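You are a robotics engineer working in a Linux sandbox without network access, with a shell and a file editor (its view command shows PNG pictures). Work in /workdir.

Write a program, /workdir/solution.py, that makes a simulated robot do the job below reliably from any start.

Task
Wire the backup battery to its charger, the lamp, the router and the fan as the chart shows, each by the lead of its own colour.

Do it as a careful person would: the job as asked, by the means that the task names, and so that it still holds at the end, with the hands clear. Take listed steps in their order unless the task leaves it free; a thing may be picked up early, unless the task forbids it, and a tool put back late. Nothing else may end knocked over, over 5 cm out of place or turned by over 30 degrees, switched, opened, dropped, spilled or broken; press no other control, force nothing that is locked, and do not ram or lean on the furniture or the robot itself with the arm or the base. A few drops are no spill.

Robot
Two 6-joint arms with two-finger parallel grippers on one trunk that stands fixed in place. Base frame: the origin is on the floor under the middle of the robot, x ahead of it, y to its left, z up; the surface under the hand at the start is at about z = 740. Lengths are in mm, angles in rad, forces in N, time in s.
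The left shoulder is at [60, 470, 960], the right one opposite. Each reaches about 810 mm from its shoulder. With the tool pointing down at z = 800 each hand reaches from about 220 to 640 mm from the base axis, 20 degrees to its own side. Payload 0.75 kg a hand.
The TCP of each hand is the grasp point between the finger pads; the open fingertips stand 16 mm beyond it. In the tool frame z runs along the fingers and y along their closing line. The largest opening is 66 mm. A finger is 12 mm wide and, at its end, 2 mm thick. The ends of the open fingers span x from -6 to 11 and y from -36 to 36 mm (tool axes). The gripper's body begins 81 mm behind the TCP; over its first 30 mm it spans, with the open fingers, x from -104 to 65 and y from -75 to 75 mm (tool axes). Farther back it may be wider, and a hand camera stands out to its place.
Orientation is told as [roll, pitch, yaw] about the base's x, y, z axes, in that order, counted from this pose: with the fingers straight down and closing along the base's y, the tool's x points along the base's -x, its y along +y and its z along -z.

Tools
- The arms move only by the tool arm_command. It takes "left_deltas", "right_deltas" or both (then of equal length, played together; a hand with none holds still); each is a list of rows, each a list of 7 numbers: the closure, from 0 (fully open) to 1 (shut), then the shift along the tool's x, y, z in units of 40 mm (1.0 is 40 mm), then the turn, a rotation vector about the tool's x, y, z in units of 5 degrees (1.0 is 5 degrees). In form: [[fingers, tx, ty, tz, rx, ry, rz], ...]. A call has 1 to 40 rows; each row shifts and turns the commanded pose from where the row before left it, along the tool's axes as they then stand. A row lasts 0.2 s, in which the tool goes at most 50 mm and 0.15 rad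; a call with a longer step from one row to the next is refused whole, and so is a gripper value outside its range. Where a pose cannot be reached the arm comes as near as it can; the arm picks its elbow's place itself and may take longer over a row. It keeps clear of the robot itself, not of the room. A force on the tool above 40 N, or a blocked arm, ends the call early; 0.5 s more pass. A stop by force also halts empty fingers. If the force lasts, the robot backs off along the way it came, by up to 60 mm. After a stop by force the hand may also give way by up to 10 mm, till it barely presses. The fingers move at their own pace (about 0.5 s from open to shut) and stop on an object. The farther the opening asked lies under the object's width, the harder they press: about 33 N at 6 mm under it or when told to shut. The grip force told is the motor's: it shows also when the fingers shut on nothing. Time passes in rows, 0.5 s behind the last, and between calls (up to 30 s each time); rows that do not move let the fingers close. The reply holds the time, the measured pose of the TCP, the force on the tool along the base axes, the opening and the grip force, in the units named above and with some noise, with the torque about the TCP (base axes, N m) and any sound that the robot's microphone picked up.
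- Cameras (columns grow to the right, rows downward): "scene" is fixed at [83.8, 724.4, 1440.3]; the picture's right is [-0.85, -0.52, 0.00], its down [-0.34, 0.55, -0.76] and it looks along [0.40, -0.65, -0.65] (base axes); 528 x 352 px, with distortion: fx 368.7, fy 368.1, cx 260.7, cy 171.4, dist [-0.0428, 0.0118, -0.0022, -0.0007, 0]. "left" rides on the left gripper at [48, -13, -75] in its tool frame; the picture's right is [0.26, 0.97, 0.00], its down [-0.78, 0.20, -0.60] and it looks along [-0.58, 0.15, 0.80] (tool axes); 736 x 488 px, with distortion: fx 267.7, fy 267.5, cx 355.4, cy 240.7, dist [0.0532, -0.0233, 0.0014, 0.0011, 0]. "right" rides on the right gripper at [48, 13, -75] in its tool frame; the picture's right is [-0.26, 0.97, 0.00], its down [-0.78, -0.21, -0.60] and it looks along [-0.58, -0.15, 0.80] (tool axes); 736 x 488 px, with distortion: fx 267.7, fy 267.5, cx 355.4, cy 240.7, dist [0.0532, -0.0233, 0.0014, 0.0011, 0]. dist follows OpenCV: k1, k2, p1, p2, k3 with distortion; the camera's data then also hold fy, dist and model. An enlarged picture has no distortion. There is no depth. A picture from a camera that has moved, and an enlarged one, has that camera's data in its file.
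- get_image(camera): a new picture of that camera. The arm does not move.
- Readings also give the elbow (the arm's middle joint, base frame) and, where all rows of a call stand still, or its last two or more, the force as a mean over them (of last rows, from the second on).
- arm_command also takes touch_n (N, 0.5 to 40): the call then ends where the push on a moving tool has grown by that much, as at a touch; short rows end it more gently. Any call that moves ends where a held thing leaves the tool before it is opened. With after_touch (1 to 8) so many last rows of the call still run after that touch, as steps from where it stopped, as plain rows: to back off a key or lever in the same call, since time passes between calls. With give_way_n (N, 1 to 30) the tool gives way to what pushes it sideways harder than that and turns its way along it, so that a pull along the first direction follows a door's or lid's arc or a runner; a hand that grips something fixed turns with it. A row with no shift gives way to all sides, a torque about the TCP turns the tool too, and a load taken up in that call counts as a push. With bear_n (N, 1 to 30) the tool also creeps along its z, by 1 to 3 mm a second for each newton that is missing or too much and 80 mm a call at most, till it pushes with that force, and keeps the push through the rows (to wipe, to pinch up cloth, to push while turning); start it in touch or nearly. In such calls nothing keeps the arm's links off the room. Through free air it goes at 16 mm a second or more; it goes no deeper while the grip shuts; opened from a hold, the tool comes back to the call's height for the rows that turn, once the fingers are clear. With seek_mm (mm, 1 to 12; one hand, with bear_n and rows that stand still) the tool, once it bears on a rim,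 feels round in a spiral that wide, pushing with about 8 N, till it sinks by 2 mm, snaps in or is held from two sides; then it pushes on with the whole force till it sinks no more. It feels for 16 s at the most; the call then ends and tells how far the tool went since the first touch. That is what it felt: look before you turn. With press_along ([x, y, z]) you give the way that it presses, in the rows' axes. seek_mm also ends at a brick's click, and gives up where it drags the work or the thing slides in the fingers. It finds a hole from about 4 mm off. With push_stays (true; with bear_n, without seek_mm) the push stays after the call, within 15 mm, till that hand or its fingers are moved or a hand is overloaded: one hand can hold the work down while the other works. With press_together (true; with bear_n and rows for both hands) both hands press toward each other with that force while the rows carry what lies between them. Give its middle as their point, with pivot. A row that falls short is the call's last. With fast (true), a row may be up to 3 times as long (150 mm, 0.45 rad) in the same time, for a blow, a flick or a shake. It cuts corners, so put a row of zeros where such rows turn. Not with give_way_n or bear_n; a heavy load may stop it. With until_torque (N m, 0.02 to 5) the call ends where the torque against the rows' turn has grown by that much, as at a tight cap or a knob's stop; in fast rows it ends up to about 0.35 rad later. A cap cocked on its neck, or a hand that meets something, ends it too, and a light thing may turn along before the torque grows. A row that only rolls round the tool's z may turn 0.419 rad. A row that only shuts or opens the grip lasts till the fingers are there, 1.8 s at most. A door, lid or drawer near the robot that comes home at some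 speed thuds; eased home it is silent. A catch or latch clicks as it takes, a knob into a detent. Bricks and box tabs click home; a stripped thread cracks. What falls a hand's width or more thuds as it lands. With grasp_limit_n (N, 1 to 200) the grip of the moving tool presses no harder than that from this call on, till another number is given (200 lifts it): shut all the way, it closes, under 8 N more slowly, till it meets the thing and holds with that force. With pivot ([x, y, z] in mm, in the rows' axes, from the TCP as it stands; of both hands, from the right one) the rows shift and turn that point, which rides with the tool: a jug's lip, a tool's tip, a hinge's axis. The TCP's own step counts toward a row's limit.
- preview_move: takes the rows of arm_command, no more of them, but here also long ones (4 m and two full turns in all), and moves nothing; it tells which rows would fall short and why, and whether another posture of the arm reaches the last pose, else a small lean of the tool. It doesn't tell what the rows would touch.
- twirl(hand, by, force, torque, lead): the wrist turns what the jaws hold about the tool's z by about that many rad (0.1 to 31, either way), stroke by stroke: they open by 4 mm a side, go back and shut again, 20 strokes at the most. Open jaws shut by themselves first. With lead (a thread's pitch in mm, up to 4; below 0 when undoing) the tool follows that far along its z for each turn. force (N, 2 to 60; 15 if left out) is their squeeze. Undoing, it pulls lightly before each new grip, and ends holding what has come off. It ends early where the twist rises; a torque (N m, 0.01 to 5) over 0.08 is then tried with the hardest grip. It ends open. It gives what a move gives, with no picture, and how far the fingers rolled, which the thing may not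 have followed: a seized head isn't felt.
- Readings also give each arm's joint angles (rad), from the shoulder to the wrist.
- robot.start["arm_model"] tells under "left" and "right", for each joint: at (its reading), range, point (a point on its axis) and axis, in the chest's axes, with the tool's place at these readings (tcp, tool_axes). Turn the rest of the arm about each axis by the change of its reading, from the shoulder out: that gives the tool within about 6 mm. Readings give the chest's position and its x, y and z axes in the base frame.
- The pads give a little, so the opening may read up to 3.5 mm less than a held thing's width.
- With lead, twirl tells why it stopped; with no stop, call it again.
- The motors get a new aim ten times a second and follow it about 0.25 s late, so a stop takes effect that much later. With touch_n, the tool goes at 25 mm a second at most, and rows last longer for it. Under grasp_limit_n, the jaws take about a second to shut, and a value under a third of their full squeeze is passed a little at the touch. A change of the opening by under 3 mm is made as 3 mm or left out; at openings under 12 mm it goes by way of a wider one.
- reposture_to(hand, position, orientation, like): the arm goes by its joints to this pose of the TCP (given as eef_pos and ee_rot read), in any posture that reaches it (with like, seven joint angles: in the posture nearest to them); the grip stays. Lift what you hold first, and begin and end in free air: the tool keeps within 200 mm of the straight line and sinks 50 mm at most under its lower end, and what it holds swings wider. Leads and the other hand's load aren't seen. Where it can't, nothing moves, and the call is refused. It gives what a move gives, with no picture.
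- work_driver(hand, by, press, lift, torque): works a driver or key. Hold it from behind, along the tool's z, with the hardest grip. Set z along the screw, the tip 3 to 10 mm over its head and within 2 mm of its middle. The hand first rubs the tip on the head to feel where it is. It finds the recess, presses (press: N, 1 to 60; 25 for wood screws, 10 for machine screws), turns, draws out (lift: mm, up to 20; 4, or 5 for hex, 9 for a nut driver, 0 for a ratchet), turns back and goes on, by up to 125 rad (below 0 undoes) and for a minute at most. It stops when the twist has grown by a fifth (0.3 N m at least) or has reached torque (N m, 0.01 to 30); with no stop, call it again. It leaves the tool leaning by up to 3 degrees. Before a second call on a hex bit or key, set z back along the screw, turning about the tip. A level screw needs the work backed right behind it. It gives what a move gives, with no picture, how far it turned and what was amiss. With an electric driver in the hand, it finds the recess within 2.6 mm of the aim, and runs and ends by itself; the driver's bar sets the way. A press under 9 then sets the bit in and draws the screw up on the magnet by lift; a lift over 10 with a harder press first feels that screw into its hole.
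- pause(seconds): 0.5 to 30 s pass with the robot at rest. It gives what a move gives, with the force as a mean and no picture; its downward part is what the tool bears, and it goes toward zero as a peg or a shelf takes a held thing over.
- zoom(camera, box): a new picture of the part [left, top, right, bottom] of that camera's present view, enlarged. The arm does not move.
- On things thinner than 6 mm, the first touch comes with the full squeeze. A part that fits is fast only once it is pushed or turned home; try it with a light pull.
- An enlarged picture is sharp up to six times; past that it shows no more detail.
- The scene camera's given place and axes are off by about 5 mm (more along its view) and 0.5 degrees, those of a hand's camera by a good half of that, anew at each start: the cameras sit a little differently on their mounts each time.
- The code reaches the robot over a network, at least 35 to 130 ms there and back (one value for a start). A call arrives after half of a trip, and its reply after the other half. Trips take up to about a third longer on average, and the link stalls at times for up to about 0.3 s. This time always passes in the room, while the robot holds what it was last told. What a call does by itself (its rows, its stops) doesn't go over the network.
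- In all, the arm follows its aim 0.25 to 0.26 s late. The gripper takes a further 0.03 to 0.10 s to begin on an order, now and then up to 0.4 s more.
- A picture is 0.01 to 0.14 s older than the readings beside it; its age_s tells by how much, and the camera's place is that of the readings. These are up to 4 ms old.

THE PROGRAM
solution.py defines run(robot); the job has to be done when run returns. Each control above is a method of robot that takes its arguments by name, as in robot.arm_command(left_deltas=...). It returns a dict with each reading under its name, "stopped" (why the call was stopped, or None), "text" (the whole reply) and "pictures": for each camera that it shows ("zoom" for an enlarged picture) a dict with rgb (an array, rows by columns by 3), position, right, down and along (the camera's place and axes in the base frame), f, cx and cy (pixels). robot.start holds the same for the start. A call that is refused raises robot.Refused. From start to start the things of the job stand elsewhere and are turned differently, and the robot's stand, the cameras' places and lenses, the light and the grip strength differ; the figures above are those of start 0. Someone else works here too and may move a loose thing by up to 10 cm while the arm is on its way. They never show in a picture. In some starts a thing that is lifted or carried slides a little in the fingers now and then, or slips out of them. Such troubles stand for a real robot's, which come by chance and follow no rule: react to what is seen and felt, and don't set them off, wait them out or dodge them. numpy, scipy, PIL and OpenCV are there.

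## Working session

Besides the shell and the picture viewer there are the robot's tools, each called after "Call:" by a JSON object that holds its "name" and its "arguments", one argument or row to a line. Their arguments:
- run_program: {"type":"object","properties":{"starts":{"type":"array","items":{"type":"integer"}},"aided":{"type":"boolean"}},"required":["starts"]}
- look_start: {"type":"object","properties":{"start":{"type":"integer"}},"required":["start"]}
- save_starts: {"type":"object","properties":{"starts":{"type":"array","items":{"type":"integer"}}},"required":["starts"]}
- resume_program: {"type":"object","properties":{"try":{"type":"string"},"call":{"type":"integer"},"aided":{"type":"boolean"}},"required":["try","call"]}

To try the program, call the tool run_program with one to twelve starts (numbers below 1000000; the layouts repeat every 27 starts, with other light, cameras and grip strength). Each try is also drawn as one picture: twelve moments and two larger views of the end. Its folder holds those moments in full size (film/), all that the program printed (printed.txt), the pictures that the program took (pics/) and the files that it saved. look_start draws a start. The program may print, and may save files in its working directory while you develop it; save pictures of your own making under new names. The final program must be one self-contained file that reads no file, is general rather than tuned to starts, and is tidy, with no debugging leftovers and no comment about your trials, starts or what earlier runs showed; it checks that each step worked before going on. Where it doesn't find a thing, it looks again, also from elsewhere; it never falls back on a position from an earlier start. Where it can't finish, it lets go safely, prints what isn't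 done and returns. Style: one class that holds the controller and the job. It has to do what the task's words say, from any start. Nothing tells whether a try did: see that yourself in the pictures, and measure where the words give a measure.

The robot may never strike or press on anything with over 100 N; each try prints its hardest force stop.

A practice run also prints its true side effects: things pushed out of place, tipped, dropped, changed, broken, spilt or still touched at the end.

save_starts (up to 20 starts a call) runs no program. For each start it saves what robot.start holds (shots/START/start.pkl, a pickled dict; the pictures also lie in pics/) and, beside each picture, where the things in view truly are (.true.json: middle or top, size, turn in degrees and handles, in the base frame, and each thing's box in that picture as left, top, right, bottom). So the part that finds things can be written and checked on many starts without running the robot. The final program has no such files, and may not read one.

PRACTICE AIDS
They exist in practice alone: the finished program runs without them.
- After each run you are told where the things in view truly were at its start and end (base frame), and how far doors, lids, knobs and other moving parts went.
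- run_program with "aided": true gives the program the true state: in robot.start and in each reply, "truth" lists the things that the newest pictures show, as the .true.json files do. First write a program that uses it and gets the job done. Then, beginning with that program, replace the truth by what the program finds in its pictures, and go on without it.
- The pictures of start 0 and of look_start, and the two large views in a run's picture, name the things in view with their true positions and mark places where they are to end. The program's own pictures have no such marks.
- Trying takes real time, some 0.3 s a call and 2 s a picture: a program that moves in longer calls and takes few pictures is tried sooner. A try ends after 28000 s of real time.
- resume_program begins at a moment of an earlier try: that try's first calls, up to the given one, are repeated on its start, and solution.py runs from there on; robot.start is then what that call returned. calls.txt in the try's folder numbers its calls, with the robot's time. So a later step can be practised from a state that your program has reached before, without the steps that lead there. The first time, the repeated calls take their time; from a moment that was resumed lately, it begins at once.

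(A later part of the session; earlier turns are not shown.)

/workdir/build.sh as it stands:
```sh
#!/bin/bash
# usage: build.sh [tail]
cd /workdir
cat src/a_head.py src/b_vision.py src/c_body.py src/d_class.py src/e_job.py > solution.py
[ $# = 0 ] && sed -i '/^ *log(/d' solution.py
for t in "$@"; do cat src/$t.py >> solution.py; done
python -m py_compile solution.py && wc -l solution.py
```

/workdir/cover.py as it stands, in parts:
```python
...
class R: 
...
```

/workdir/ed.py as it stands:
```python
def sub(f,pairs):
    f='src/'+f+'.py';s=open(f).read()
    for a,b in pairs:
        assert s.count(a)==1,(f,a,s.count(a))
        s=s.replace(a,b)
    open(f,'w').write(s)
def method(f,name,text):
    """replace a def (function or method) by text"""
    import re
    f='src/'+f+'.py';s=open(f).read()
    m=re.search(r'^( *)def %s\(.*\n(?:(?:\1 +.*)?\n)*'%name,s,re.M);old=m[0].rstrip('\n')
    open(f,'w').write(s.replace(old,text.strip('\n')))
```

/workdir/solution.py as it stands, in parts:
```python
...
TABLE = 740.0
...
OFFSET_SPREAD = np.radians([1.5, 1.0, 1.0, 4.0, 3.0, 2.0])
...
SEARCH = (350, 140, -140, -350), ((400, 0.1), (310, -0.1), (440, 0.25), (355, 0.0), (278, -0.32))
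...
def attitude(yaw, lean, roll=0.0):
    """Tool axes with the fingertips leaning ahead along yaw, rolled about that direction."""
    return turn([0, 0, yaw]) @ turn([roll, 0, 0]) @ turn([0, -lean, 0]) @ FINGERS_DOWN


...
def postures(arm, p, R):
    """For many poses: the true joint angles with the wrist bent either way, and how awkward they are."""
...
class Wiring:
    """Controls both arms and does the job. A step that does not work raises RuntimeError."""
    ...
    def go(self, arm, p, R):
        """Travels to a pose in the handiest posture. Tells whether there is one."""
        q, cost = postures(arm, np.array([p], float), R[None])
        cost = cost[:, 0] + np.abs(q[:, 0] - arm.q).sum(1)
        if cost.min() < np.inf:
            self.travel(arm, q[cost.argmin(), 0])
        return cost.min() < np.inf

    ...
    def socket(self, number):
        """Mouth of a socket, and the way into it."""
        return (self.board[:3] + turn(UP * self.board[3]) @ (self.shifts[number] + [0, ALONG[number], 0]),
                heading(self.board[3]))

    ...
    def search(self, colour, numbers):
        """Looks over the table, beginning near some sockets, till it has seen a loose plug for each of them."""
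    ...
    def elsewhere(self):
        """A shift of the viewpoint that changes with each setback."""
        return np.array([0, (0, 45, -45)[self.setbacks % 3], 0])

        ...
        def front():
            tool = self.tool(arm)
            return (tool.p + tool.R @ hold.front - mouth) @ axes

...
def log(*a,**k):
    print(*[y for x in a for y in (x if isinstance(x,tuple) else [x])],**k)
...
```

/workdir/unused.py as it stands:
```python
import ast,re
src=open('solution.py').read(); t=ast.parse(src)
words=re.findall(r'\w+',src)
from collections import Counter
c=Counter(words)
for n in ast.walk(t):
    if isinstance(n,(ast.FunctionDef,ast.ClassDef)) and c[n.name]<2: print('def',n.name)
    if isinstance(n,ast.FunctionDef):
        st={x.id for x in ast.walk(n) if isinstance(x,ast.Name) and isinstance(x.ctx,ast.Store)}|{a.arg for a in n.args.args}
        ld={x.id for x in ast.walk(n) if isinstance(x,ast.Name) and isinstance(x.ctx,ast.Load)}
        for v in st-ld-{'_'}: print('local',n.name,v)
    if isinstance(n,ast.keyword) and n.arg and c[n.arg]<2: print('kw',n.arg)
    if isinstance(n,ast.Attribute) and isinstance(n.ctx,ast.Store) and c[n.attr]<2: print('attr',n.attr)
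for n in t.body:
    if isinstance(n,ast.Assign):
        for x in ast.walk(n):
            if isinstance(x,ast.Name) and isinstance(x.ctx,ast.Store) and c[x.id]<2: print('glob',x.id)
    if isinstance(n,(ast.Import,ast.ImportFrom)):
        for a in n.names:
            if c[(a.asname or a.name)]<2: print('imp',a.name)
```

```bash
cd /workdir && cat > reachv.py <<'E'
import pickle,sys,glob,re,numpy as np
from solution import *
from cover import R
rng=np.random.default_rng(0)
boards={}
for f in sorted(glob.glob('runs/0[23]*_start*/log.txt')):
    k=int(re.search(r'start(\d+)',f)[1])%27
    m=re.findall(r'^\d+ \[\s*(\S+)\s+(\S+)\s+(\S+)\s+(\S+?)\s*\] \[',open(f).read(),re.M)
    if m: boards[k]=np.array(m[-1],float)
def ok(arm,S):
    n=[]
    for _ in range(6):
        arm.offsets=rng.normal(0,1,6)*OFFSET_SPREAD
        n.append(postures(arm,np.array([s[0] for s in S],float),np.array([s[1] for s in S]))[1].min(0)<np.inf)
    return np.all(n,0)
for k in range(27):
    w=Wiring(R(k));w.board=boards[k];pa=[]
    for n in range(8):
        m,i=w.socket(n);pa.append(int(ok(w.arms[int(m[1]<0)],[(m-i*75+[0,a,135],attitude(w.board[3],.35)) for a in (0,40,-40)]).sum()))
    se=[''.join('.x'[1-int(v)] for v in ok(w.arms[0],[([x,y,940],attitude(0,l)) for x,l in SEARCH[1]])) for y in (95,140,185,350,395)]
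    ha=[''.join('.x'[1-int(v)] for v in ok(w.arms[0],[([max(w.board[0]-b,300),y,950],attitude(w.board[3],l)) for b,l in ((60, 0.2), (150, 0.05), (210, -0.2))])) for y in (-45,0,50,95,140)]
    print(k,w.arms[0].point[1].round(),w.board[:2].round(),'plug_at',pa,'search',*se,'haul',*ha)
E
python reachv.py
```

```text
0 [ 60. 470. 960.] [544.  86.] plug_at [3, 3, 3, 3, 3, 2, 3, 3] search ..... ..... ..... ..... ..... haul xxx x.. ... ... ...
1 [ 60. 470. 960.] [535.  -8.] plug_at [3, 3, 3, 2, 3, 3, 3, 3] search ..... ..... ..... ..... ..... haul xxx x.. ... ... ...
2 [ 60. 470. 960.] [532.   6.] plug_at [3, 3, 3, 3, 2, 3, 3, 3] search ..... ..... ..... ..... ..... haul xxx x.. ... ... ...
3 [ 60. 470. 960.] [496. -25.] plug_at [3, 3, 3, 3, 3, 3, 3, 3] search ..... ..... ..... ..... ..... haul xxx x.. ... ... ...
4 [ 60. 470. 960.] [536.   7.] plug_at [3, 3, 3, 2, 2, 3, 3, 3] search ..... ..... ..... ..... ..... haul xxx x.. ... ... ...
5 [ 60. 470. 960.] [540.  14.] plug_at [3, 3, 3, 3, 2, 3, 3, 3] search ..... ..... ..... ..... ..... haul xxx x.. ... ... ...
6 [ 60. 470. 960.] [515. 105.] plug_at [3, 3, 3, 3, 3, 2, 3, 3] search ..... ..... ..... ..... ..... haul xxx x.. ... ... ...
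7 [ 60. 470. 960.] [516. -99.] plug_at [3, 3, 2, 3, 3, 3, 3, 3] search ..... ..... ..... ..... ..... haul xxx x.. ... ... ...
8 [ 60. 470. 960.] [549.  92.] plug_at [3, 3, 3, 3, 3, 1, 3, 3] search ..... ..... ..... ..... ..... haul xxx xx. x.. ... ...
9 [ 60. 470. 960.] [ 551. -116.] plug_at [3, 3, 2, 3, 3, 3, 3, 3] search ..... ..... ..... ..... ..... haul xxx xx. ... ... ...
10 [ 60. 470. 960.] [522.  15.] plug_at [3, 3, 3, 3, 2, 3, 3, 3] search ..... ..... ..... ..... ..... haul xxx x.. ... ... ...
11 [ 60. 470. 960.] [510.  -6.] plug_at [3, 3, 3, 3, 3, 3, 3, 3] search ..... ..... ..... ..... ..... haul xxx x.. ... ... ...
12 [ 60. 470. 960.] [501. 106.] plug_at [3, 3, 3, 3, 3, 3, 3, 3] search ..... ..... ..... ..... ..... haul xxx x.. ... ... ...
13 [ 60. 470. 960.] [557.  -2.] plug_at [3, 3, 3, 2, 2, 3, 3, 3] search ..... ..... ..... ..... ..... haul xxx xx. x.. ... ...
14 [ 60. 470. 960.] [514.   2.] plug_at [3, 3, 3, 3, 3, 3, 3, 3] search ..... ..... ..... ..... ..... haul xxx x.. ... ... ...
15 [ 60. 470. 960.] [504. -39.] plug_at [3, 3, 3, 3, 3, 3, 3, 3] search ..... ..... ..... ..... ..... haul xxx x.. ... ... ...
16 [ 60. 470. 960.] [493.   1.] plug_at [3, 3, 3, 3, 3, 3, 3, 3] search ..... ..... ..... ..... ..... haul xxx x.. ... ... ...
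17 [ 60. 470. 960.] [562.  88.] plug_at [3, 3, 3, 3, 3, 1, 3, 3] search ..... ..... ..... ..... ..... haul xxx xxx x.. ... ...
18 [ 60. 470. 960.] [539.   2.] plug_at [3, 3, 3, 3, 2, 3, 3, 3] search ..... ..... ..... ..... ..... haul xxx x.. ... ... ...
19 [ 60. 470. 960.] [544.  15.] plug_at [3, 3, 3, 2, 2, 3, 3, 3] search ..... ..... ..... ..... ..... haul xxx x.. ... ... ...
20 [ 60. 470. 960.] [531. 127.] plug_at [3, 3, 3, 3, 3, 2, 3, 3] search ..... ..... ..... ..... ..... haul xxx x.. ... ... ...
21 [ 60. 470. 960.] [498. -15.] plug_at [3, 3, 3, 3, 3, 3, 3, 3] search ..... ..... ..... ..... ..... haul xxx x.. ... ... ...
22 [ 60. 470. 960.] [532.  63.] plug_at [3, 3, 3, 3, 3, 2, 3, 3] search ..... ..... ..... ..... ..... haul xxx x.. ... ... ...
23 [ 60. 470. 960.] [546. -59.] plug_at [3, 3, 2, 2, 3, 3, 3, 3] search ..... ..... ..... ..... ..... haul xxx x.. ... ... ...
24 [ 60. 470. 960.] [487.   2.] plug_at [3, 3, 3, 3, 3, 3, 3, 3] search ..... ..... ..... ..... ..... haul xxx ... ... ... ...
25 [ 60. 470. 960.] [554. -77.] plug_at [3, 3, 2, 2, 3, 3, 3, 3] search ..... ..... ..... ..... ..... haul xxx xx. ... ... ...
26 [ 60. 470. 960.] [528. -10.] plug_at [3, 3, 3, 2, 3, 3, 3, 3] search ..... ..... ..... ..... ..... haul xxx x.. ... ... ...
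```

```bash
cd /workdir && cat > reachw.py <<'E'
exec(open('reachv.py').read().split('for k in range(27)')[0])
for k in (8,17,13):
    w=Wiring(R(k));w.board=boards[k]
    for n in (3,4,5):
        m,i=w.socket(n);arm=w.arms[int(m[1]<0)];r=[]
        for _ in range(60):
            arm.offsets=rng.normal(0,1.5,6)*OFFSET_SPREAD
            q,c=postures(arm,np.array([m+rng.normal(0,4,3)-i*75+[0,a,135] for a in (0,40,-40)]),np.array([attitude(w.board[3],.35)]*3))
            r.append(np.r_[c.min(0)<np.inf,q[0,:,2]])
        print(k,n,m.round(),np.mean(r,0).round(2))
E
python reachw.py; grep -n "def haul" -A10 src/e_job.py
```

```text
8 3 [546. 118. 783.] [1.   1.   1.   1.26 1.42 1.04]
8 4 [551.  66. 783.] [1.   1.   0.98 0.96 1.18 0.6 ]
8 5 [556.  15. 783.] [0.35 1.   0.   0.31 0.83 0.06]
17 3 [562. 114. 782.] [1.   1.   1.   1.22 1.39 1.  ]
17 4 [563.  62. 782.] [1.   1.   0.97 0.92 1.16 0.56]
17 5 [565.  10. 782.] [0.37 1.   0.   0.3  0.83 0.01]
13 3 [554.  23. 782.] [0.9  1.   0.   0.47 0.91 0.09]
13 4 [560. -28. 782.] [1.   0.32 1.   0.85 0.26 1.1 ]
13 5 [566. -80. 782.] [1.   1.   1.   1.13 0.9  1.31]
357:    def haul(self, plug, number, squeeze):
358-        """Draws a plug that is hard to take into the open by its cord, with squeeze mm less room than usual."""
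359-        arm, views = self.use(self.arms[int(plug.front[1] < 0)]), []
360-        for back, lean in ((60, 0.2), (150, 0.05), (210, -0.2)):
361-            spot = [max(self.socket(number)[0][0] - back, 300), plug.front[1], TABLE + 210]
362-            self.go(arm, self.elsewhere() + spot, attitude(self.board[3], lean))
363-            views.append(self.look(arm))
364-        cord, room = table_map(views, plug, self.lying_height(), *self.socket(number))
365-        plan = self.plan_haul(plug, number, cord, lambda points: room(points) + squeeze)
366-        arm, (p, R) = self.use(plan.arm), plan.first
367-        log('haul', arm.hand, 't', self.reply['t'], plug.front, plug.axis, p, plan.last[0], plan.jaws, round(plan.cost, 1))
```

```bash
cd /workdir && python - <<'E'
from ed import *
sub('e_job',[("""        for back, lean in ((60, 0.2), (150, 0.05), (210, -0.2)):
            spot = [max(self.socket(number)[0][0] - back, 300), plug.front[1], TABLE + 210]
            self.go(arm, self.elsewhere() + spot, attitude(self.board[3], lean))
""","""        y = arm.side * max(arm.side * (plug.front + self.elsewhere())[1], 70)
        for back, lean in ((60, 0.2), (150, 0.05), (210, -0.2)):
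            self.go(arm, [max(self.socket(number)[0][0] - back, 300), y, TABLE + 210], attitude(self.board[3], lean))
""")])
E
./build.sh && python unused.py | grep -v '^kw'; awk 'length>120' solution.py | wc -l; diff bak/final_a.py solution.py; cp solution.py bak/final_b.py
```

```text
1397 solution.py
def __init__
0
35a36,37
> # The views that cover the table between them: each y with each pair of x and lean.
> SEARCH = (350, 140, -140, -350), ((400, 0.1), (310, -0.1), (440, 0.25), (355, 0.0), (278, -0.32))
894,895c896
<         for side_y, (x, lean) in sorted(product((350, 140, -140, -350), ((400, 0.1), (310, -0.1), (440, 0.25))),
<                                         key=lambda spot: abs(spot[0] - y)):
---
>         for side_y, (x, lean) in sorted(product(*SEARCH), key=lambda spot: abs(spot[0] - y)):
1231a1233
>         y = arm.side * max(arm.side * (plug.front + self.elsewhere())[1], 70)
1233,1234c1235
<             spot = [max(self.socket(number)[0][0] - back, 300), plug.front[1], TABLE + 210]
<             self.go(arm, self.elsewhere() + spot, attitude(self.board[3], lean))
---
>             self.go(arm, [max(self.socket(number)[0][0] - back, 300), y, TABLE + 210], attitude(self.board[3], lean))
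1291a1293
>         vain_searches = 0
1294c1296
<             if not empty:
---
>             if not empty or vain_searches == 3:
1301,1302c1303,1304
<                     self.setbacks += 1
<                     return print(f"The {colour} lead: no loose plug is to be seen.")
---
>                     vain_searches += 1
>                     raise RuntimeError("no loose plug is to be seen")
```

Call:
{"name": "run_program", "arguments": {
  "starts": [540000,540003,540007,540009,540010,540012,540014,540016,540018,540023,540025,540026]
}}

```text
start 540000: the program ran to its end; ended at 699 s after 442 calls; force stops 3, the hardest at 40 N; side effects: none; picture: runs/038_start540000/film.png
truly, at the start (base frame, mm): red lead middle [292.0, 312.0, 742.0]; red plug middle [421.0, 456.0, 746.0], turned -95.0 degrees; red plug middle [393.0, 147.0, 746.0], turned -95.0 degrees; yellow lead middle [353.0, 338.0, 743.0]; yellow plug middle [464.0, 399.0, 746.0], turned -110.0 degrees; yellow plug middle [398.0, 220.0, 746.0], turned -110.0 degrees; white lead middle [362.0, -144.0, 743.0]; white plug middle [417.0, -257.0, 746.0], turned -105.0 degrees; white plug middle [467.0, -74.0, 746.0], turned -105.0 degrees; blue lead middle [345.0, -153.0, 742.0]; blue plug middle [492.0, -279.0, 746.0], turned -77.0 degrees; blue plug middle [425.0, 23.0, 746.0], turned -78.0 degrees
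truly, at the end (base frame, mm): red lead middle [411.0, 297.0, 755.0]; red plug middle [525.0, 435.0, 782.0], turned -88.0 degrees; red plug middle [533.0, 163.0, 782.0], turned -88.0 degrees; yellow lead middle [449.0, 199.0, 770.0]; yellow plug middle [529.0, 295.0, 782.0], turned -89.0 degrees; yellow plug middle [535.0, 111.0, 782.0], turned -88.0 degrees; white lead middle [457.0, -37.0, 765.0]; white plug middle [542.0, -127.0, 782.0], turned -88.0 degrees; white plug middle [536.0, 59.0, 782.0], turned -89.0 degrees; blue lead middle [421.0, -137.0, 755.0]; blue plug middle [546.0, -265.0, 782.0], turned -88.0 degrees; blue plug middle [538.0, 7.0, 781.0], turned -90.0 degrees
All four leads are plugged in.

start 540003: the program ran to its end; ended at 757 s after 473 calls; force stops 0; side effects: none; picture: runs/038_start540003/film.png
truly, at the start (base frame, mm): red lead middle [306.0, 176.0, 743.0]; red plug middle [415.0, 347.0, 746.0], turned -84.0 degrees; red plug middle [448.0, 39.0, 746.0], turned -84.0 degrees; yellow lead middle [261.0, 145.0, 743.0]; yellow plug middle [366.0, 216.0, 746.0], turned -105.0 degrees; yellow plug middle [316.0, 32.0, 746.0], turned -105.0 degrees; white lead middle [273.0, -83.0, 744.0]; white plug middle [306.0, -203.0, 746.0], turned -114.0 degrees; white plug middle [391.0, -31.0, 746.0], turned -113.0 degrees; blue lead middle [250.0, -234.0, 742.0]; blue plug middle [379.0, -393.0, 746.0], turned -96.0 degrees; blue plug middle [362.0, -86.0, 746.0], turned -87.0 degrees
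truly, at the end (base frame, mm): red lead middle [404.0, 207.0, 758.0]; red plug middle [517.0, 324.0, 782.0], turned -97.0 degrees; red plug middle [488.0, 53.0, 782.0], turned -96.0 degrees; yellow lead middle [412.0, 105.0, 765.0]; yellow plug middle [503.0, 185.0, 782.0], turned -96.0 degrees; yellow plug middle [483.0, 2.0, 781.0], turned -97.0 degrees; white lead middle [386.0, -134.0, 766.0]; white plug middle [457.0, -235.0, 781.0], turned -96.0 degrees; white plug middle [477.0, -50.0, 782.0], turned -96.0 degrees; blue lead middle [337.0, -226.0, 755.0]; blue plug middle [442.0, -372.0, 781.0], turned -96.0 degrees; blue plug middle [472.0, -101.0, 782.0], turned -97.0 degrees
All four leads are plugged in.

start 540007: the program ran to its end; ended at 763 s after 472 calls; force stops 0; side effects: none; picture: runs/038_start540007/film.png
truly, at the start (base frame, mm): red lead middle [221.0, 100.0, 726.0]; red plug middle [338.0, 248.0, 746.0], turned -92.0 degrees; red plug middle [328.0, -55.0, 746.0], turned -92.0 degrees; yellow lead middle [334.0, 105.0, 743.0]; yellow plug middle [427.0, 190.0, 746.0], turned -97.0 degrees; yellow plug middle [406.0, 2.0, 746.0], turned -96.0 degrees; white lead middle [309.0, -283.0, 743.0]; white plug middle [379.0, -388.0, 746.0], turned -97.0 degrees; white plug middle [403.0, -199.0, 746.0], turned -97.0 degrees; blue lead middle [301.0, -289.0, 742.0]; blue plug middle [397.0, -456.0, 746.0], turned -97.0 degrees; blue plug middle [434.0, -149.0, 746.0], turned -97.0 degrees; wiring chart middle [760.0, -153.0, 873.0], turned -93.0 degrees
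truly, at the end (base frame, mm): red lead middle [386.0, 122.0, 755.0]; red plug middle [513.0, 252.0, 782.0], turned -94.0 degrees; red plug middle [494.0, -20.0, 782.0], turned -94.0 degrees; yellow lead middle [414.0, 23.0, 772.0]; yellow plug middle [503.0, 112.0, 782.0], turned -95.0 degrees; yellow plug middle [491.0, -72.0, 782.0], turned -93.0 degrees; white lead middle [399.0, -212.0, 768.0]; white plug middle [475.0, -309.0, 782.0], turned -94.0 degrees; white plug middle [487.0, -123.0, 782.0], turned -94.0 degrees; blue lead middle [355.0, -299.0, 755.0]; blue plug middle [466.0, -447.0, 782.0], turned -94.0 degrees; blue plug middle [484.0, -175.0, 782.0], turned -94.0 degrees
All four leads are plugged in.

start 540009: the program ran to its end; ended at 746 s after 474 calls; force stops 2, the hardest at 40 N; side effects: none; picture: runs/038_start540009/film.png
truly, at the start (base frame, mm): red lead middle [351.0, -1.0, 742.0]; red plug middle [457.0, 162.0, 746.0], turned -80.0 degrees; red plug middle [481.0, -144.0, 746.0], turned -91.0 degrees; yellow lead middle [358.0, 49.0, 743.0]; yellow plug middle [451.0, 126.0, 746.0], turned -102.0 degrees; yellow plug middle [429.0, -57.0, 746.0], turned -100.0 degrees; white lead middle [387.0, -294.0, 743.0]; white plug middle [445.0, -406.0, 746.0], turned -104.0 degrees; white plug middle [490.0, -221.0, 746.0], turned -104.0 degrees; blue lead middle [330.0, -359.0, 742.0]; blue plug middle [473.0, -490.0, 746.0], turned -79.0 degrees; blue plug middle [415.0, -185.0, 746.0], turned -79.0 degrees
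truly, at the end (base frame, mm): red lead middle [427.0, 104.0, 755.0]; red plug middle [553.0, 235.0, 782.0], turned -94.0 degrees; red plug middle [538.0, -37.0, 782.0], turned -93.0 degrees; yellow lead middle [457.0, 6.0, 767.0]; yellow plug middle [545.0, 95.0, 782.0], turned -94.0 degrees; yellow plug middle [535.0, -89.0, 782.0], turned -92.0 degrees; white lead middle [445.0, -230.0, 765.0]; white plug middle [521.0, -327.0, 782.0], turned -93.0 degrees; white plug middle [532.0, -141.0, 782.0], turned -93.0 degrees; blue lead middle [399.0, -323.0, 754.0]; blue plug middle [513.0, -464.0, 782.0], turned -93.0 degrees; blue plug middle [529.0, -193.0, 782.0], turned -93.0 degrees
All four leads are plugged in.

start 540010: the program ran to its end; ended at 717 s after 459 calls; force stops 2, the hardest at 40 N; side effects: none; picture: runs/038_start540010/film.png
truly, at the start (base frame, mm): red lead middle [342.0, 249.0, 742.0]; red plug middle [450.0, 410.0, 746.0], turned -87.0 degrees; red plug middle [465.0, 100.0, 746.0], turned -86.0 degrees; yellow lead middle [297.0, 167.0, 744.0]; yellow plug middle [414.0, 200.0, 746.0], turned -127.0 degrees; yellow plug middle [314.0, 38.0, 746.0], turned -126.0 degrees; white lead middle [282.0, -187.0, 743.0]; white plug middle [353.0, -291.0, 746.0], turned -97.0 degrees; white plug middle [375.0, -102.0, 746.0], turned -97.0 degrees; blue lead middle [263.0, -181.0, 742.0]; blue plug middle [355.0, -351.0, 746.0], turned -98.0 degrees; blue plug middle [400.0, -44.0, 746.0], turned -98.0 degrees
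truly, at the end (base frame, mm): red lead middle [404.0, 232.0, 754.0]; red plug middle [537.0, 358.0, 781.0], turned -96.0 degrees; red plug middle [510.0, 87.0, 782.0], turned -96.0 degrees; yellow lead middle [433.0, 135.0, 767.0]; yellow plug middle [523.0, 219.0, 782.0], turned -95.0 degrees; yellow plug middle [505.0, 35.0, 782.0], turned -96.0 degrees; white lead middle [409.0, -101.0, 766.0]; white plug middle [481.0, -201.0, 782.0], turned -96.0 degrees; white plug middle [500.0, -17.0, 782.0], turned -94.0 degrees; blue lead middle [360.0, -194.0, 756.0]; blue plug middle [467.0, -339.0, 782.0], turned -96.0 degrees; blue plug middle [495.0, -68.0, 782.0], turned -95.0 degrees
All four leads are plugged in.

start 540012: the program ran to its end; ended at 731 s after 466 calls; force stops 0; side effects: none; picture: runs/038_start540012/film.png
truly, at the start (base frame, mm): red lead middle [280.0, 226.0, 743.0]; red plug middle [366.0, 374.0, 746.0], turned -82.0 degrees; red plug middle [411.0, 67.0, 746.0], turned -82.0 degrees; yellow lead middle [240.0, 265.0, 743.0]; yellow plug middle [359.0, 303.0, 746.0], turned -121.0 degrees; yellow plug middle [261.0, 141.0, 747.0], turned -121.0 degrees; white lead middle [345.0, -87.0, 743.0]; white plug middle [390.0, -205.0, 746.0], turned -110.0 degrees; white plug middle [455.0, -26.0, 746.0], turned -110.0 degrees; blue lead middle [318.0, -137.0, 742.0]; blue plug middle [445.0, -282.0, 746.0], turned -85.0 degrees; blue plug middle [421.0, 26.0, 746.0], turned -85.0 degrees
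truly, at the end (base frame, mm): red lead middle [365.0, 330.0, 757.0]; red plug middle [464.0, 453.0, 782.0], turned -85.0 degrees; red plug middle [488.0, 182.0, 782.0], turned -85.0 degrees; yellow lead middle [402.0, 214.0, 767.0]; yellow plug middle [476.0, 314.0, 782.0], turned -85.0 degrees; yellow plug middle [492.0, 130.0, 782.0], turned -85.0 degrees; white lead middle [423.0, -22.0, 769.0]; white plug middle [513.0, -107.0, 782.0], turned -85.0 degrees; white plug middle [497.0, 79.0, 782.0], turned -85.0 degrees; blue lead middle [393.0, -122.0, 755.0]; blue plug middle [525.0, -244.0, 782.0], turned -85.0 degrees; blue plug middle [501.0, 27.0, 782.0], turned -85.0 degrees
All four leads are plugged in.

start 540014: the program ran to its end; ended at 711 s after 447 calls; force stops 0; side effects: none; picture: runs/038_start540014/film.png
truly, at the start (base frame, mm): red lead middle [347.0, 218.0, 743.0]; red plug middle [471.0, 362.0, 746.0], turned -92.0 degrees; red plug middle [451.0, 58.0, 746.0], turned -94.0 degrees; yellow lead middle [348.0, 224.0, 744.0]; yellow plug middle [451.0, 289.0, 746.0], turned -108.0 degrees; yellow plug middle [405.0, 106.0, 746.0], turned -112.0 degrees; white lead middle [306.0, -191.0, 743.0]; white plug middle [360.0, -304.0, 746.0], turned -106.0 degrees; white plug middle [411.0, -121.0, 746.0], turned -106.0 degrees; blue lead middle [287.0, -152.0, 743.0]; blue plug middle [452.0, -275.0, 746.0], turned -75.0 degrees; blue plug middle [372.0, 24.0, 746.0], turned -75.0 degrees
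truly, at the end (base frame, mm): red lead middle [405.0, 202.0, 756.0]; red plug middle [501.0, 352.0, 782.0], turned -90.0 degrees; red plug middle [502.0, 80.0, 782.0], turned -89.0 degrees; yellow lead middle [422.0, 124.0, 764.0]; yellow plug middle [502.0, 212.0, 782.0], turned -90.0 degrees; yellow plug middle [503.0, 28.0, 782.0], turned -90.0 degrees; white lead middle [422.0, -116.0, 766.0]; white plug middle [504.0, -210.0, 782.0], turned -90.0 degrees; white plug middle [503.0, -24.0, 782.0], turned -90.0 degrees; blue lead middle [373.0, -210.0, 757.0]; blue plug middle [505.0, -348.0, 782.0], turned -90.0 degrees; blue plug middle [503.0, -76.0, 782.0], turned -90.0 degrees
All four leads are plugged in.

start 540016: the program ran to its end; ended at 759 s after 482 calls; force stops 0; side effects: none; picture: runs/038_start540016/film.png
truly, at the start (base frame, mm): red lead middle [252.0, 213.0, 742.0]; red plug middle [359.0, 376.0, 746.0], turned -85.0 degrees; red plug middle [378.0, 66.0, 746.0], turned -83.0 degrees; yellow lead middle [234.0, 149.0, 744.0]; yellow plug middle [354.0, 188.0, 746.0], turned -121.0 degrees; yellow plug middle [256.0, 25.0, 746.0], turned -121.0 degrees; white lead middle [319.0, -85.0, 743.0]; white plug middle [361.0, -204.0, 746.0], turned -112.0 degrees; white plug middle [431.0, -27.0, 746.0], turned -112.0 degrees; blue lead middle [283.0, -267.0, 743.0]; blue plug middle [406.0, -416.0, 746.0], turned -87.0 degrees; blue plug middle [390.0, -107.0, 746.0], turned -87.0 degrees
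truly, at the end (base frame, mm): red lead middle [369.0, 218.0, 755.0]; red plug middle [489.0, 354.0, 782.0], turned -91.0 degrees; red plug middle [486.0, 81.0, 782.0], turned -91.0 degrees; yellow lead middle [404.0, 121.0, 770.0]; yellow plug middle [487.0, 214.0, 782.0], turned -91.0 degrees; yellow plug middle [485.0, 29.0, 782.0], turned -91.0 degrees; white lead middle [403.0, -114.0, 764.0]; white plug middle [483.0, -208.0, 781.0], turned -91.0 degrees; white plug middle [485.0, -22.0, 782.0], turned -91.0 degrees; blue lead middle [362.0, -212.0, 755.0]; blue plug middle [481.0, -347.0, 781.0], turned -90.0 degrees; blue plug middle [484.0, -74.0, 782.0], turned -91.0 degrees
All four leads are plugged in.

start 540018: the program ran to its end; ended at 746 s after 452 calls; force stops 1, the hardest at 40 N; side effects: none; picture: runs/038_start540018/film.png
truly, at the start (base frame, mm): red lead middle [292.0, 203.0, 742.0]; red plug middle [387.0, 371.0, 746.0], turned -83.0 degrees; red plug middle [427.0, 64.0, 746.0], turned -83.0 degrees; yellow lead middle [386.0, 267.0, 743.0]; yellow plug middle [503.0, 314.0, 746.0], turned -117.0 degrees; yellow plug middle [416.0, 145.0, 746.0], turned -117.0 degrees; white lead middle [345.0, -245.0, 743.0]; white plug middle [448.0, -317.0, 746.0], turned -76.0 degrees; white plug middle [403.0, -133.0, 746.0], turned -76.0 degrees; blue lead middle [268.0, -147.0, 742.0]; blue plug middle [323.0, -332.0, 746.0], turned -110.0 degrees; blue plug middle [430.0, -41.0, 746.0], turned -110.0 degrees
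truly, at the end (base frame, mm): red lead middle [416.0, 224.0, 755.0]; red plug middle [541.0, 353.0, 781.0], turned -94.0 degrees; red plug middle [524.0, 82.0, 782.0], turned -93.0 degrees; yellow lead middle [445.0, 127.0, 768.0]; yellow plug middle [532.0, 214.0, 782.0], turned -93.0 degrees; yellow plug middle [521.0, 30.0, 782.0], turned -93.0 degrees; white lead middle [431.0, -109.0, 765.0]; white plug middle [506.0, -208.0, 781.0], turned -93.0 degrees; white plug middle [517.0, -22.0, 782.0], turned -94.0 degrees; blue lead middle [385.0, -204.0, 755.0]; blue plug middle [497.0, -345.0, 782.0], turned -94.0 degrees; blue plug middle [514.0, -74.0, 782.0], turned -94.0 degrees
All four leads are plugged in.

start 540023: the program ran to its end; ended at 791 s after 469 calls; force stops 2, the hardest at 40 N; side effects: none; picture: runs/038_start540023/film.png
truly, at the start (base frame, mm): red lead middle [329.0, 109.0, 744.0]; red plug middle [476.0, 219.0, 746.0], turned -110.0 degrees; red plug middle [400.0, -80.0, 747.0], turned -113.0 degrees; yellow lead middle [392.0, 216.0, 743.0]; yellow plug middle [501.0, 281.0, 746.0], turned -108.0 degrees; yellow plug middle [442.0, 100.0, 746.0], turned -108.0 degrees; white lead middle [368.0, -245.0, 744.0]; white plug middle [413.0, -362.0, 746.0], turned -110.0 degrees; white plug middle [478.0, -183.0, 746.0], turned -109.0 degrees; blue lead middle [361.0, -170.0, 742.0]; blue plug middle [479.0, -325.0, 746.0], turned -93.0 degrees; blue plug middle [476.0, -15.0, 746.0], turned -90.0 degrees
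truly, at the end (base frame, mm): red lead middle [434.0, 125.0, 754.0]; red plug middle [535.0, 288.0, 782.0], turned -91.0 degrees; red plug middle [528.0, 16.0, 782.0], turned -91.0 degrees; yellow lead middle [449.0, 63.0, 761.0]; yellow plug middle [531.0, 148.0, 782.0], turned -91.0 degrees; yellow plug middle [526.0, -36.0, 781.0], turned -92.0 degrees; white lead middle [441.0, -179.0, 767.0]; white plug middle [521.0, -274.0, 782.0], turned -91.0 degrees; white plug middle [525.0, -88.0, 782.0], turned -91.0 degrees; blue lead middle [405.0, -259.0, 754.0]; blue plug middle [517.0, -412.0, 782.0], turned -91.0 degrees; blue plug middle [524.0, -139.0, 781.0], turned -92.0 degrees
All four leads are plugged in.

start 540025: the program ran to its end; ended at 735 s after 466 calls; force stops 0; side effects: none; picture: runs/038_start540025/film.png
truly, at the start (base frame, mm): red lead middle [314.0, 173.0, 742.0]; red plug middle [451.0, 309.0, 746.0], turned -98.0 degrees; red plug middle [405.0, 3.0, 746.0], turned -98.0 degrees; yellow lead middle [432.0, 191.0, 743.0]; yellow plug middle [530.0, 270.0, 746.0], turned -100.0 degrees; yellow plug middle [496.0, 83.0, 746.0], turned -100.0 degrees; white lead middle [323.0, -228.0, 743.0]; white plug middle [440.0, -275.0, 746.0], turned -63.0 degrees; white plug middle [353.0, -106.0, 746.0], turned -63.0 degrees; blue lead middle [311.0, -222.0, 742.0]; blue plug middle [442.0, -364.0, 746.0], turned -84.0 degrees; blue plug middle [410.0, -56.0, 746.0], turned -84.0 degrees
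truly, at the end (base frame, mm): red lead middle [439.0, 140.0, 756.0]; red plug middle [567.0, 273.0, 782.0], turned -95.0 degrees; red plug middle [543.0, 1.0, 782.0], turned -94.0 degrees; yellow lead middle [463.0, 49.0, 776.0]; yellow plug middle [555.0, 133.0, 782.0], turned -95.0 degrees; yellow plug middle [539.0, -50.0, 782.0], turned -95.0 degrees; white lead middle [445.0, -187.0, 766.0]; white plug middle [518.0, -287.0, 782.0], turned -95.0 degrees; white plug middle [534.0, -102.0, 782.0], turned -95.0 degrees; blue lead middle [398.0, -276.0, 756.0]; blue plug middle [506.0, -424.0, 782.0], turned -95.0 degrees; blue plug middle [530.0, -153.0, 782.0], turned -95.0 degrees
All four leads are plugged in.

start 540026: the program ran to its end; ended at 768 s after 486 calls; force stops 0; side effects: none; picture: runs/038_start540026/film.png
truly, at the start (base frame, mm): red lead middle [308.0, 280.0, 742.0]; red plug middle [473.0, 380.0, 746.0], turned -112.0 degrees; red plug middle [357.0, 93.0, 746.0], turned -112.0 degrees; yellow lead middle [384.0, 209.0, 743.0]; yellow plug middle [452.0, 315.0, 746.0], turned -81.0 degrees; yellow plug middle [480.0, 127.0, 746.0], turned -81.0 degrees; white lead middle [338.0, -290.0, 743.0]; white plug middle [451.0, -344.0, 746.0], turned -66.0 degrees; white plug middle [375.0, -170.0, 746.0], turned -66.0 degrees; blue lead middle [319.0, -273.0, 742.0]; blue plug middle [424.0, -435.0, 746.0], turned -94.0 degrees; blue plug middle [444.0, -126.0, 746.0], turned -94.0 degrees
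truly, at the end (base frame, mm): red lead middle [404.0, 207.0, 756.0]; red plug middle [531.0, 339.0, 782.0], turned -93.0 degrees; red plug middle [518.0, 67.0, 781.0], turned -93.0 degrees; yellow lead middle [440.0, 112.0, 764.0]; yellow plug middle [525.0, 199.0, 782.0], turned -93.0 degrees; yellow plug middle [516.0, 15.0, 782.0], turned -93.0 degrees; white lead middle [430.0, -117.0, 770.0]; white plug middle [505.0, -222.0, 782.0], turned -93.0 degrees; white plug middle [514.0, -37.0, 782.0], turned -93.0 degrees; blue lead middle [384.0, -220.0, 755.0]; blue plug middle [498.0, -360.0, 782.0], turned -93.0 degrees; blue plug middle [511.0, -89.0, 782.0], turned -92.0 degrees
The white lead: another lead is caught in the fingers.
All four leads are plugged in.
```

Call:
{"name": "run_program", "arguments": {
  "starts": [540001,540002,540004,540005,540006,540008,540011,540013]
}}

```text
start 540001: the program ran to its end; ended at 745 s after 452 calls; force stops 1, the hardest at 40 N; side effects: none; picture: runs/039_start540001/film.png
truly, at the start (base frame, mm): red lead middle [286.0, 64.0, 743.0]; red plug middle [359.0, 244.0, 747.0], turned -75.0 degrees; red plug middle [436.0, -57.0, 746.0], turned -76.0 degrees; yellow lead middle [323.0, 195.0, 743.0]; yellow plug middle [356.0, 316.0, 746.0], turned -65.0 degrees; yellow plug middle [438.0, 145.0, 746.0], turned -64.0 degrees; white lead middle [345.0, -222.0, 743.0]; white plug middle [387.0, -342.0, 746.0], turned -111.0 degrees; white plug middle [456.0, -165.0, 746.0], turned -112.0 degrees; blue lead middle [330.0, -284.0, 742.0]; blue plug middle [468.0, -422.0, 746.0], turned -82.0 degrees; blue plug middle [425.0, -115.0, 746.0], turned -82.0 degrees
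truly, at the end (base frame, mm): red lead middle [372.0, 182.0, 754.0]; red plug middle [475.0, 334.0, 782.0], turned -83.0 degrees; red plug middle [507.0, 63.0, 782.0], turned -83.0 degrees; yellow lead middle [422.0, 94.0, 767.0]; yellow plug middle [491.0, 194.0, 782.0], turned -83.0 degrees; yellow plug middle [513.0, 12.0, 782.0], turned -83.0 degrees; white lead middle [449.0, -142.0, 766.0]; white plug middle [541.0, -225.0, 782.0], turned -83.0 degrees; white plug middle [519.0, -40.0, 782.0], turned -83.0 degrees; blue lead middle [421.0, -241.0, 755.0]; blue plug middle [557.0, -362.0, 782.0], turned -83.0 degrees; blue plug middle [525.0, -91.0, 782.0], turned -84.0 degrees
All four leads are plugged in.

start 540002: the program ran to its end; ended at 685 s after 433 calls; force stops 0; side effects: none; picture: runs/039_start540002/film.png
truly, at the start (base frame, mm): red lead middle [316.0, 231.0, 743.0]; red plug middle [412.0, 395.0, 746.0], turned -81.0 degrees; red plug middle [449.0, 89.0, 746.0], turned -84.0 degrees; yellow lead middle [312.0, 239.0, 744.0]; yellow plug middle [420.0, 317.0, 746.0], turned -98.0 degrees; yellow plug middle [367.0, 132.0, 747.0], turned -100.0 degrees; white lead middle [352.0, -244.0, 743.0]; white plug middle [458.0, -311.0, 746.0], turned -74.0 degrees; white plug middle [404.0, -129.0, 746.0], turned -74.0 degrees; blue lead middle [311.0, -204.0, 742.0]; blue plug middle [378.0, -385.0, 746.0], turned -107.0 degrees; blue plug middle [466.0, -88.0, 746.0], turned -107.0 degrees
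truly, at the end (base frame, mm): red lead middle [422.0, 200.0, 757.0]; red plug middle [527.0, 354.0, 782.0], turned -92.0 degrees; red plug middle [517.0, 82.0, 782.0], turned -91.0 degrees; yellow lead middle [436.0, 128.0, 764.0]; yellow plug middle [522.0, 214.0, 782.0], turned -92.0 degrees; yellow plug middle [516.0, 30.0, 782.0], turned -91.0 degrees; white lead middle [429.0, -111.0, 768.0]; white plug middle [507.0, -207.0, 782.0], turned -92.0 degrees; white plug middle [514.0, -22.0, 782.0], turned -92.0 degrees; blue lead middle [386.0, -207.0, 755.0]; blue plug middle [503.0, -345.0, 782.0], turned -92.0 degrees; blue plug middle [512.0, -73.0, 782.0], turned -92.0 degrees
All four leads are plugged in.

start 540004: the program ran to its end; ended at 659 s after 424 calls; force stops 0; side effects: none; picture: runs/039_start540004/film.png
truly, at the start (base frame, mm): red lead middle [269.0, 160.0, 742.0]; red plug middle [296.0, 351.0, 746.0], turned -61.0 degrees; red plug middle [445.0, 79.0, 746.0], turned -61.0 degrees; yellow lead middle [347.0, 229.0, 743.0]; yellow plug middle [413.0, 336.0, 746.0], turned -80.0 degrees; yellow plug middle [445.0, 149.0, 746.0], turned -80.0 degrees; white lead middle [302.0, -200.0, 745.0]; white plug middle [375.0, -297.0, 747.0], turned -91.0 degrees; white plug middle [394.0, -115.0, 746.0], turned -96.0 degrees; blue lead middle [320.0, -170.0, 742.0]; blue plug middle [472.0, -288.0, 746.0], turned -74.0 degrees; blue plug middle [389.0, 10.0, 746.0], turned -72.0 degrees
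truly, at the end (base frame, mm): red lead middle [390.0, 207.0, 754.0]; red plug middle [502.0, 354.0, 782.0], turned -87.0 degrees; red plug middle [514.0, 82.0, 782.0], turned -87.0 degrees; yellow lead middle [431.0, 120.0, 767.0]; yellow plug middle [508.0, 214.0, 782.0], turned -87.0 degrees; yellow plug middle [516.0, 30.0, 782.0], turned -87.0 degrees; white lead middle [442.0, -118.0, 765.0]; white plug middle [528.0, -208.0, 782.0], turned -88.0 degrees; white plug middle [519.0, -22.0, 782.0], turned -88.0 degrees; blue lead middle [406.0, -209.0, 754.0]; blue plug middle [534.0, -345.0, 782.0], turned -87.0 degrees; blue plug middle [521.0, -74.0, 782.0], turned -88.0 degrees
All four leads are plugged in.

start 540005: the program ran to its end; ended at 703 s after 430 calls; force stops 2, the hardest at 40 N; side effects: none; picture: runs/039_start540005/film.png
truly, at the start (base frame, mm): red lead middle [248.0, 197.0, 725.0]; red plug middle [356.0, 352.0, 746.0], turned -88.0 degrees; red plug middle [364.0, 48.0, 746.0], turned -89.0 degrees; yellow lead middle [375.0, 221.0, 743.0]; yellow plug middle [450.0, 322.0, 746.0], turned -85.0 degrees; yellow plug middle [465.0, 133.0, 746.0], turned -85.0 degrees; white lead middle [353.0, -194.0, 743.0]; white plug middle [417.0, -292.0, 746.0], turned -93.0 degrees; white plug middle [456.0, -120.0, 746.0], turned -100.0 degrees; blue lead middle [329.0, -221.0, 742.0]; blue plug middle [408.0, -399.0, 746.0], turned -104.0 degrees; blue plug middle [468.0, -94.0, 746.0], turned -106.0 degrees
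truly, at the end (base frame, mm): red lead middle [414.0, 232.0, 757.0]; red plug middle [541.0, 365.0, 782.0], turned -93.0 degrees; red plug middle [528.0, 94.0, 782.0], turned -93.0 degrees; yellow lead middle [449.0, 139.0, 764.0]; yellow plug middle [534.0, 226.0, 782.0], turned -93.0 degrees; yellow plug middle [525.0, 42.0, 782.0], turned -93.0 degrees; white lead middle [436.0, -99.0, 769.0]; white plug middle [513.0, -196.0, 782.0], turned -92.0 degrees; white plug middle [522.0, -10.0, 782.0], turned -93.0 degrees; blue lead middle [393.0, -194.0, 755.0]; blue plug middle [506.0, -334.0, 782.0], turned -93.0 degrees; blue plug middle [520.0, -62.0, 782.0], turned -93.0 degrees
All four leads are plugged in.

start 540006: the program ran to its end; ended at 731 s after 450 calls; force stops 0; side effects: none; picture: runs/039_start540006/film.png
truly, at the start (base frame, mm): red lead middle [326.0, 338.0, 743.0]; red plug middle [423.0, 503.0, 746.0], turned -83.0 degrees; red plug middle [456.0, 195.0, 746.0], turned -84.0 degrees; yellow lead middle [290.0, 302.0, 743.0]; yellow plug middle [393.0, 376.0, 746.0], turned -100.0 degrees; yellow plug middle [351.0, 197.0, 747.0], turned -99.0 degrees; white lead middle [366.0, 4.0, 743.0]; white plug middle [445.0, -94.0, 746.0], turned -92.0 degrees; white plug middle [452.0, 96.0, 746.0], turned -92.0 degrees; blue lead middle [332.0, -193.0, 743.0]; blue plug middle [478.0, -320.0, 746.0], turned -78.0 degrees; blue plug middle [412.0, -17.0, 747.0], turned -78.0 degrees; wiring chart middle [758.0, 167.0, 873.0], turned -80.0 degrees
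truly, at the end (base frame, mm): red lead middle [359.0, 303.0, 756.0]; red plug middle [461.0, 454.0, 782.0], turned -84.0 degrees; red plug middle [489.0, 183.0, 782.0], turned -84.0 degrees; yellow lead middle [403.0, 215.0, 766.0]; yellow plug middle [476.0, 315.0, 782.0], turned -84.0 degrees; yellow plug middle [495.0, 132.0, 782.0], turned -84.0 degrees; white lead middle [428.0, -21.0, 766.0]; white plug middle [519.0, -105.0, 782.0], turned -84.0 degrees; white plug middle [500.0, 80.0, 782.0], turned -84.0 degrees; blue lead middle [400.0, -121.0, 756.0]; blue plug middle [534.0, -242.0, 782.0], turned -84.0 degrees; blue plug middle [505.0, 28.0, 781.0], turned -84.0 degrees
All four leads are plugged in.

start 540008: the program ran to its end; ended at 708 s after 428 calls; force stops 0; side effects: none; picture: runs/039_start540008/film.png
truly, at the start (base frame, mm): red lead middle [353.0, 274.0, 743.0]; red plug middle [443.0, 442.0, 746.0], turned -84.0 degrees; red plug middle [488.0, 135.0, 746.0], turned -82.0 degrees; yellow lead middle [326.0, 345.0, 743.0]; yellow plug middle [445.0, 399.0, 746.0], turned -112.0 degrees; yellow plug middle [359.0, 228.0, 747.0], turned -111.0 degrees; white lead middle [346.0, -18.0, 743.0]; white plug middle [426.0, -116.0, 746.0], turned -92.0 degrees; white plug middle [432.0, 74.0, 746.0], turned -92.0 degrees; blue lead middle [325.0, -152.0, 743.0]; blue plug middle [471.0, -279.0, 746.0], turned -77.0 degrees; blue plug middle [405.0, 23.0, 746.0], turned -77.0 degrees
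truly, at the end (base frame, mm): red lead middle [417.0, 271.0, 757.0]; red plug middle [500.0, 436.0, 782.0], turned -84.0 degrees; red plug middle [527.0, 165.0, 781.0], turned -83.0 degrees; yellow lead middle [441.0, 201.0, 764.0]; yellow plug middle [514.0, 297.0, 782.0], turned -85.0 degrees; yellow plug middle [533.0, 114.0, 782.0], turned -84.0 degrees; white lead middle [465.0, -39.0, 768.0]; white plug middle [556.0, -123.0, 782.0], turned -84.0 degrees; white plug middle [538.0, 62.0, 782.0], turned -84.0 degrees; blue lead middle [437.0, -140.0, 757.0]; blue plug middle [570.0, -261.0, 781.0], turned -84.0 degrees; blue plug middle [543.0, 10.0, 782.0], turned -84.0 degrees
All four leads are plugged in.

start 540011: the program ran to its end; ended at 688 s after 424 calls; force stops 0; side effects: none; picture: runs/039_start540011/film.png
truly, at the start (base frame, mm): red lead middle [308.0, 203.0, 742.0]; red plug middle [384.0, 380.0, 746.0], turned -76.0 degrees; red plug middle [457.0, 79.0, 746.0], turned -76.0 degrees; yellow lead middle [354.0, 220.0, 743.0]; yellow plug middle [409.0, 333.0, 746.0], turned -75.0 degrees; yellow plug middle [458.0, 149.0, 746.0], turned -75.0 degrees; white lead middle [363.0, -251.0, 743.0]; white plug middle [448.0, -344.0, 746.0], turned -88.0 degrees; white plug middle [443.0, -154.0, 746.0], turned -88.0 degrees; blue lead middle [295.0, -265.0, 742.0]; blue plug middle [445.0, -387.0, 746.0], turned -76.0 degrees; blue plug middle [368.0, -87.0, 746.0], turned -76.0 degrees
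truly, at the end (base frame, mm): red lead middle [371.0, 213.0, 755.0]; red plug middle [492.0, 349.0, 782.0], turned -90.0 degrees; red plug middle [491.0, 77.0, 782.0], turned -90.0 degrees; yellow lead middle [409.0, 118.0, 768.0]; yellow plug middle [491.0, 209.0, 782.0], turned -90.0 degrees; yellow plug middle [491.0, 25.0, 782.0], turned -90.0 degrees; white lead middle [409.0, -120.0, 766.0]; white plug middle [490.0, -213.0, 782.0], turned -90.0 degrees; white plug middle [491.0, -27.0, 782.0], turned -90.0 degrees; blue lead middle [370.0, -218.0, 756.0]; blue plug middle [490.0, -351.0, 782.0], turned -90.0 degrees; blue plug middle [491.0, -79.0, 782.0], turned -90.0 degrees
All four leads are plugged in.

start 540013: the program ran to its end; ended at 698 s after 431 calls; force stops 1, the hardest at 40 N; side effects: none; picture: runs/039_start540013/film.png
truly, at the start (base frame, mm): red lead middle [292.0, 230.0, 743.0]; red plug middle [397.0, 392.0, 746.0], turned -86.0 degrees; red plug middle [418.0, 83.0, 747.0], turned -86.0 degrees; yellow lead middle [365.0, 141.0, 743.0]; yellow plug middle [374.0, 267.0, 746.0], turned -53.0 degrees; yellow plug middle [488.0, 115.0, 746.0], turned -53.0 degrees; white lead middle [413.0, -268.0, 744.0]; white plug middle [503.0, -359.0, 746.0], turned -89.0 degrees; white plug middle [489.0, -169.0, 746.0], turned -87.0 degrees; blue lead middle [302.0, -179.0, 741.0]; blue plug middle [478.0, -260.0, 746.0], turned -63.0 degrees; blue plug middle [330.0, 12.0, 746.0], turned -62.0 degrees
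truly, at the end (base frame, mm): red lead middle [395.0, 198.0, 756.0]; red plug middle [499.0, 345.0, 782.0], turned -84.0 degrees; red plug middle [530.0, 75.0, 782.0], turned -83.0 degrees; yellow lead middle [446.0, 106.0, 764.0]; yellow plug middle [515.0, 206.0, 782.0], turned -84.0 degrees; yellow plug middle [535.0, 23.0, 782.0], turned -84.0 degrees; white lead middle [470.0, -129.0, 766.0]; white plug middle [562.0, -213.0, 781.0], turned -83.0 degrees; white plug middle [541.0, -28.0, 782.0], turned -84.0 degrees; blue lead middle [442.0, -227.0, 755.0]; blue plug middle [578.0, -350.0, 782.0], turned -83.0 degrees; blue plug middle [547.0, -80.0, 782.0], turned -83.0 degrees
All four leads are plugged in.
```

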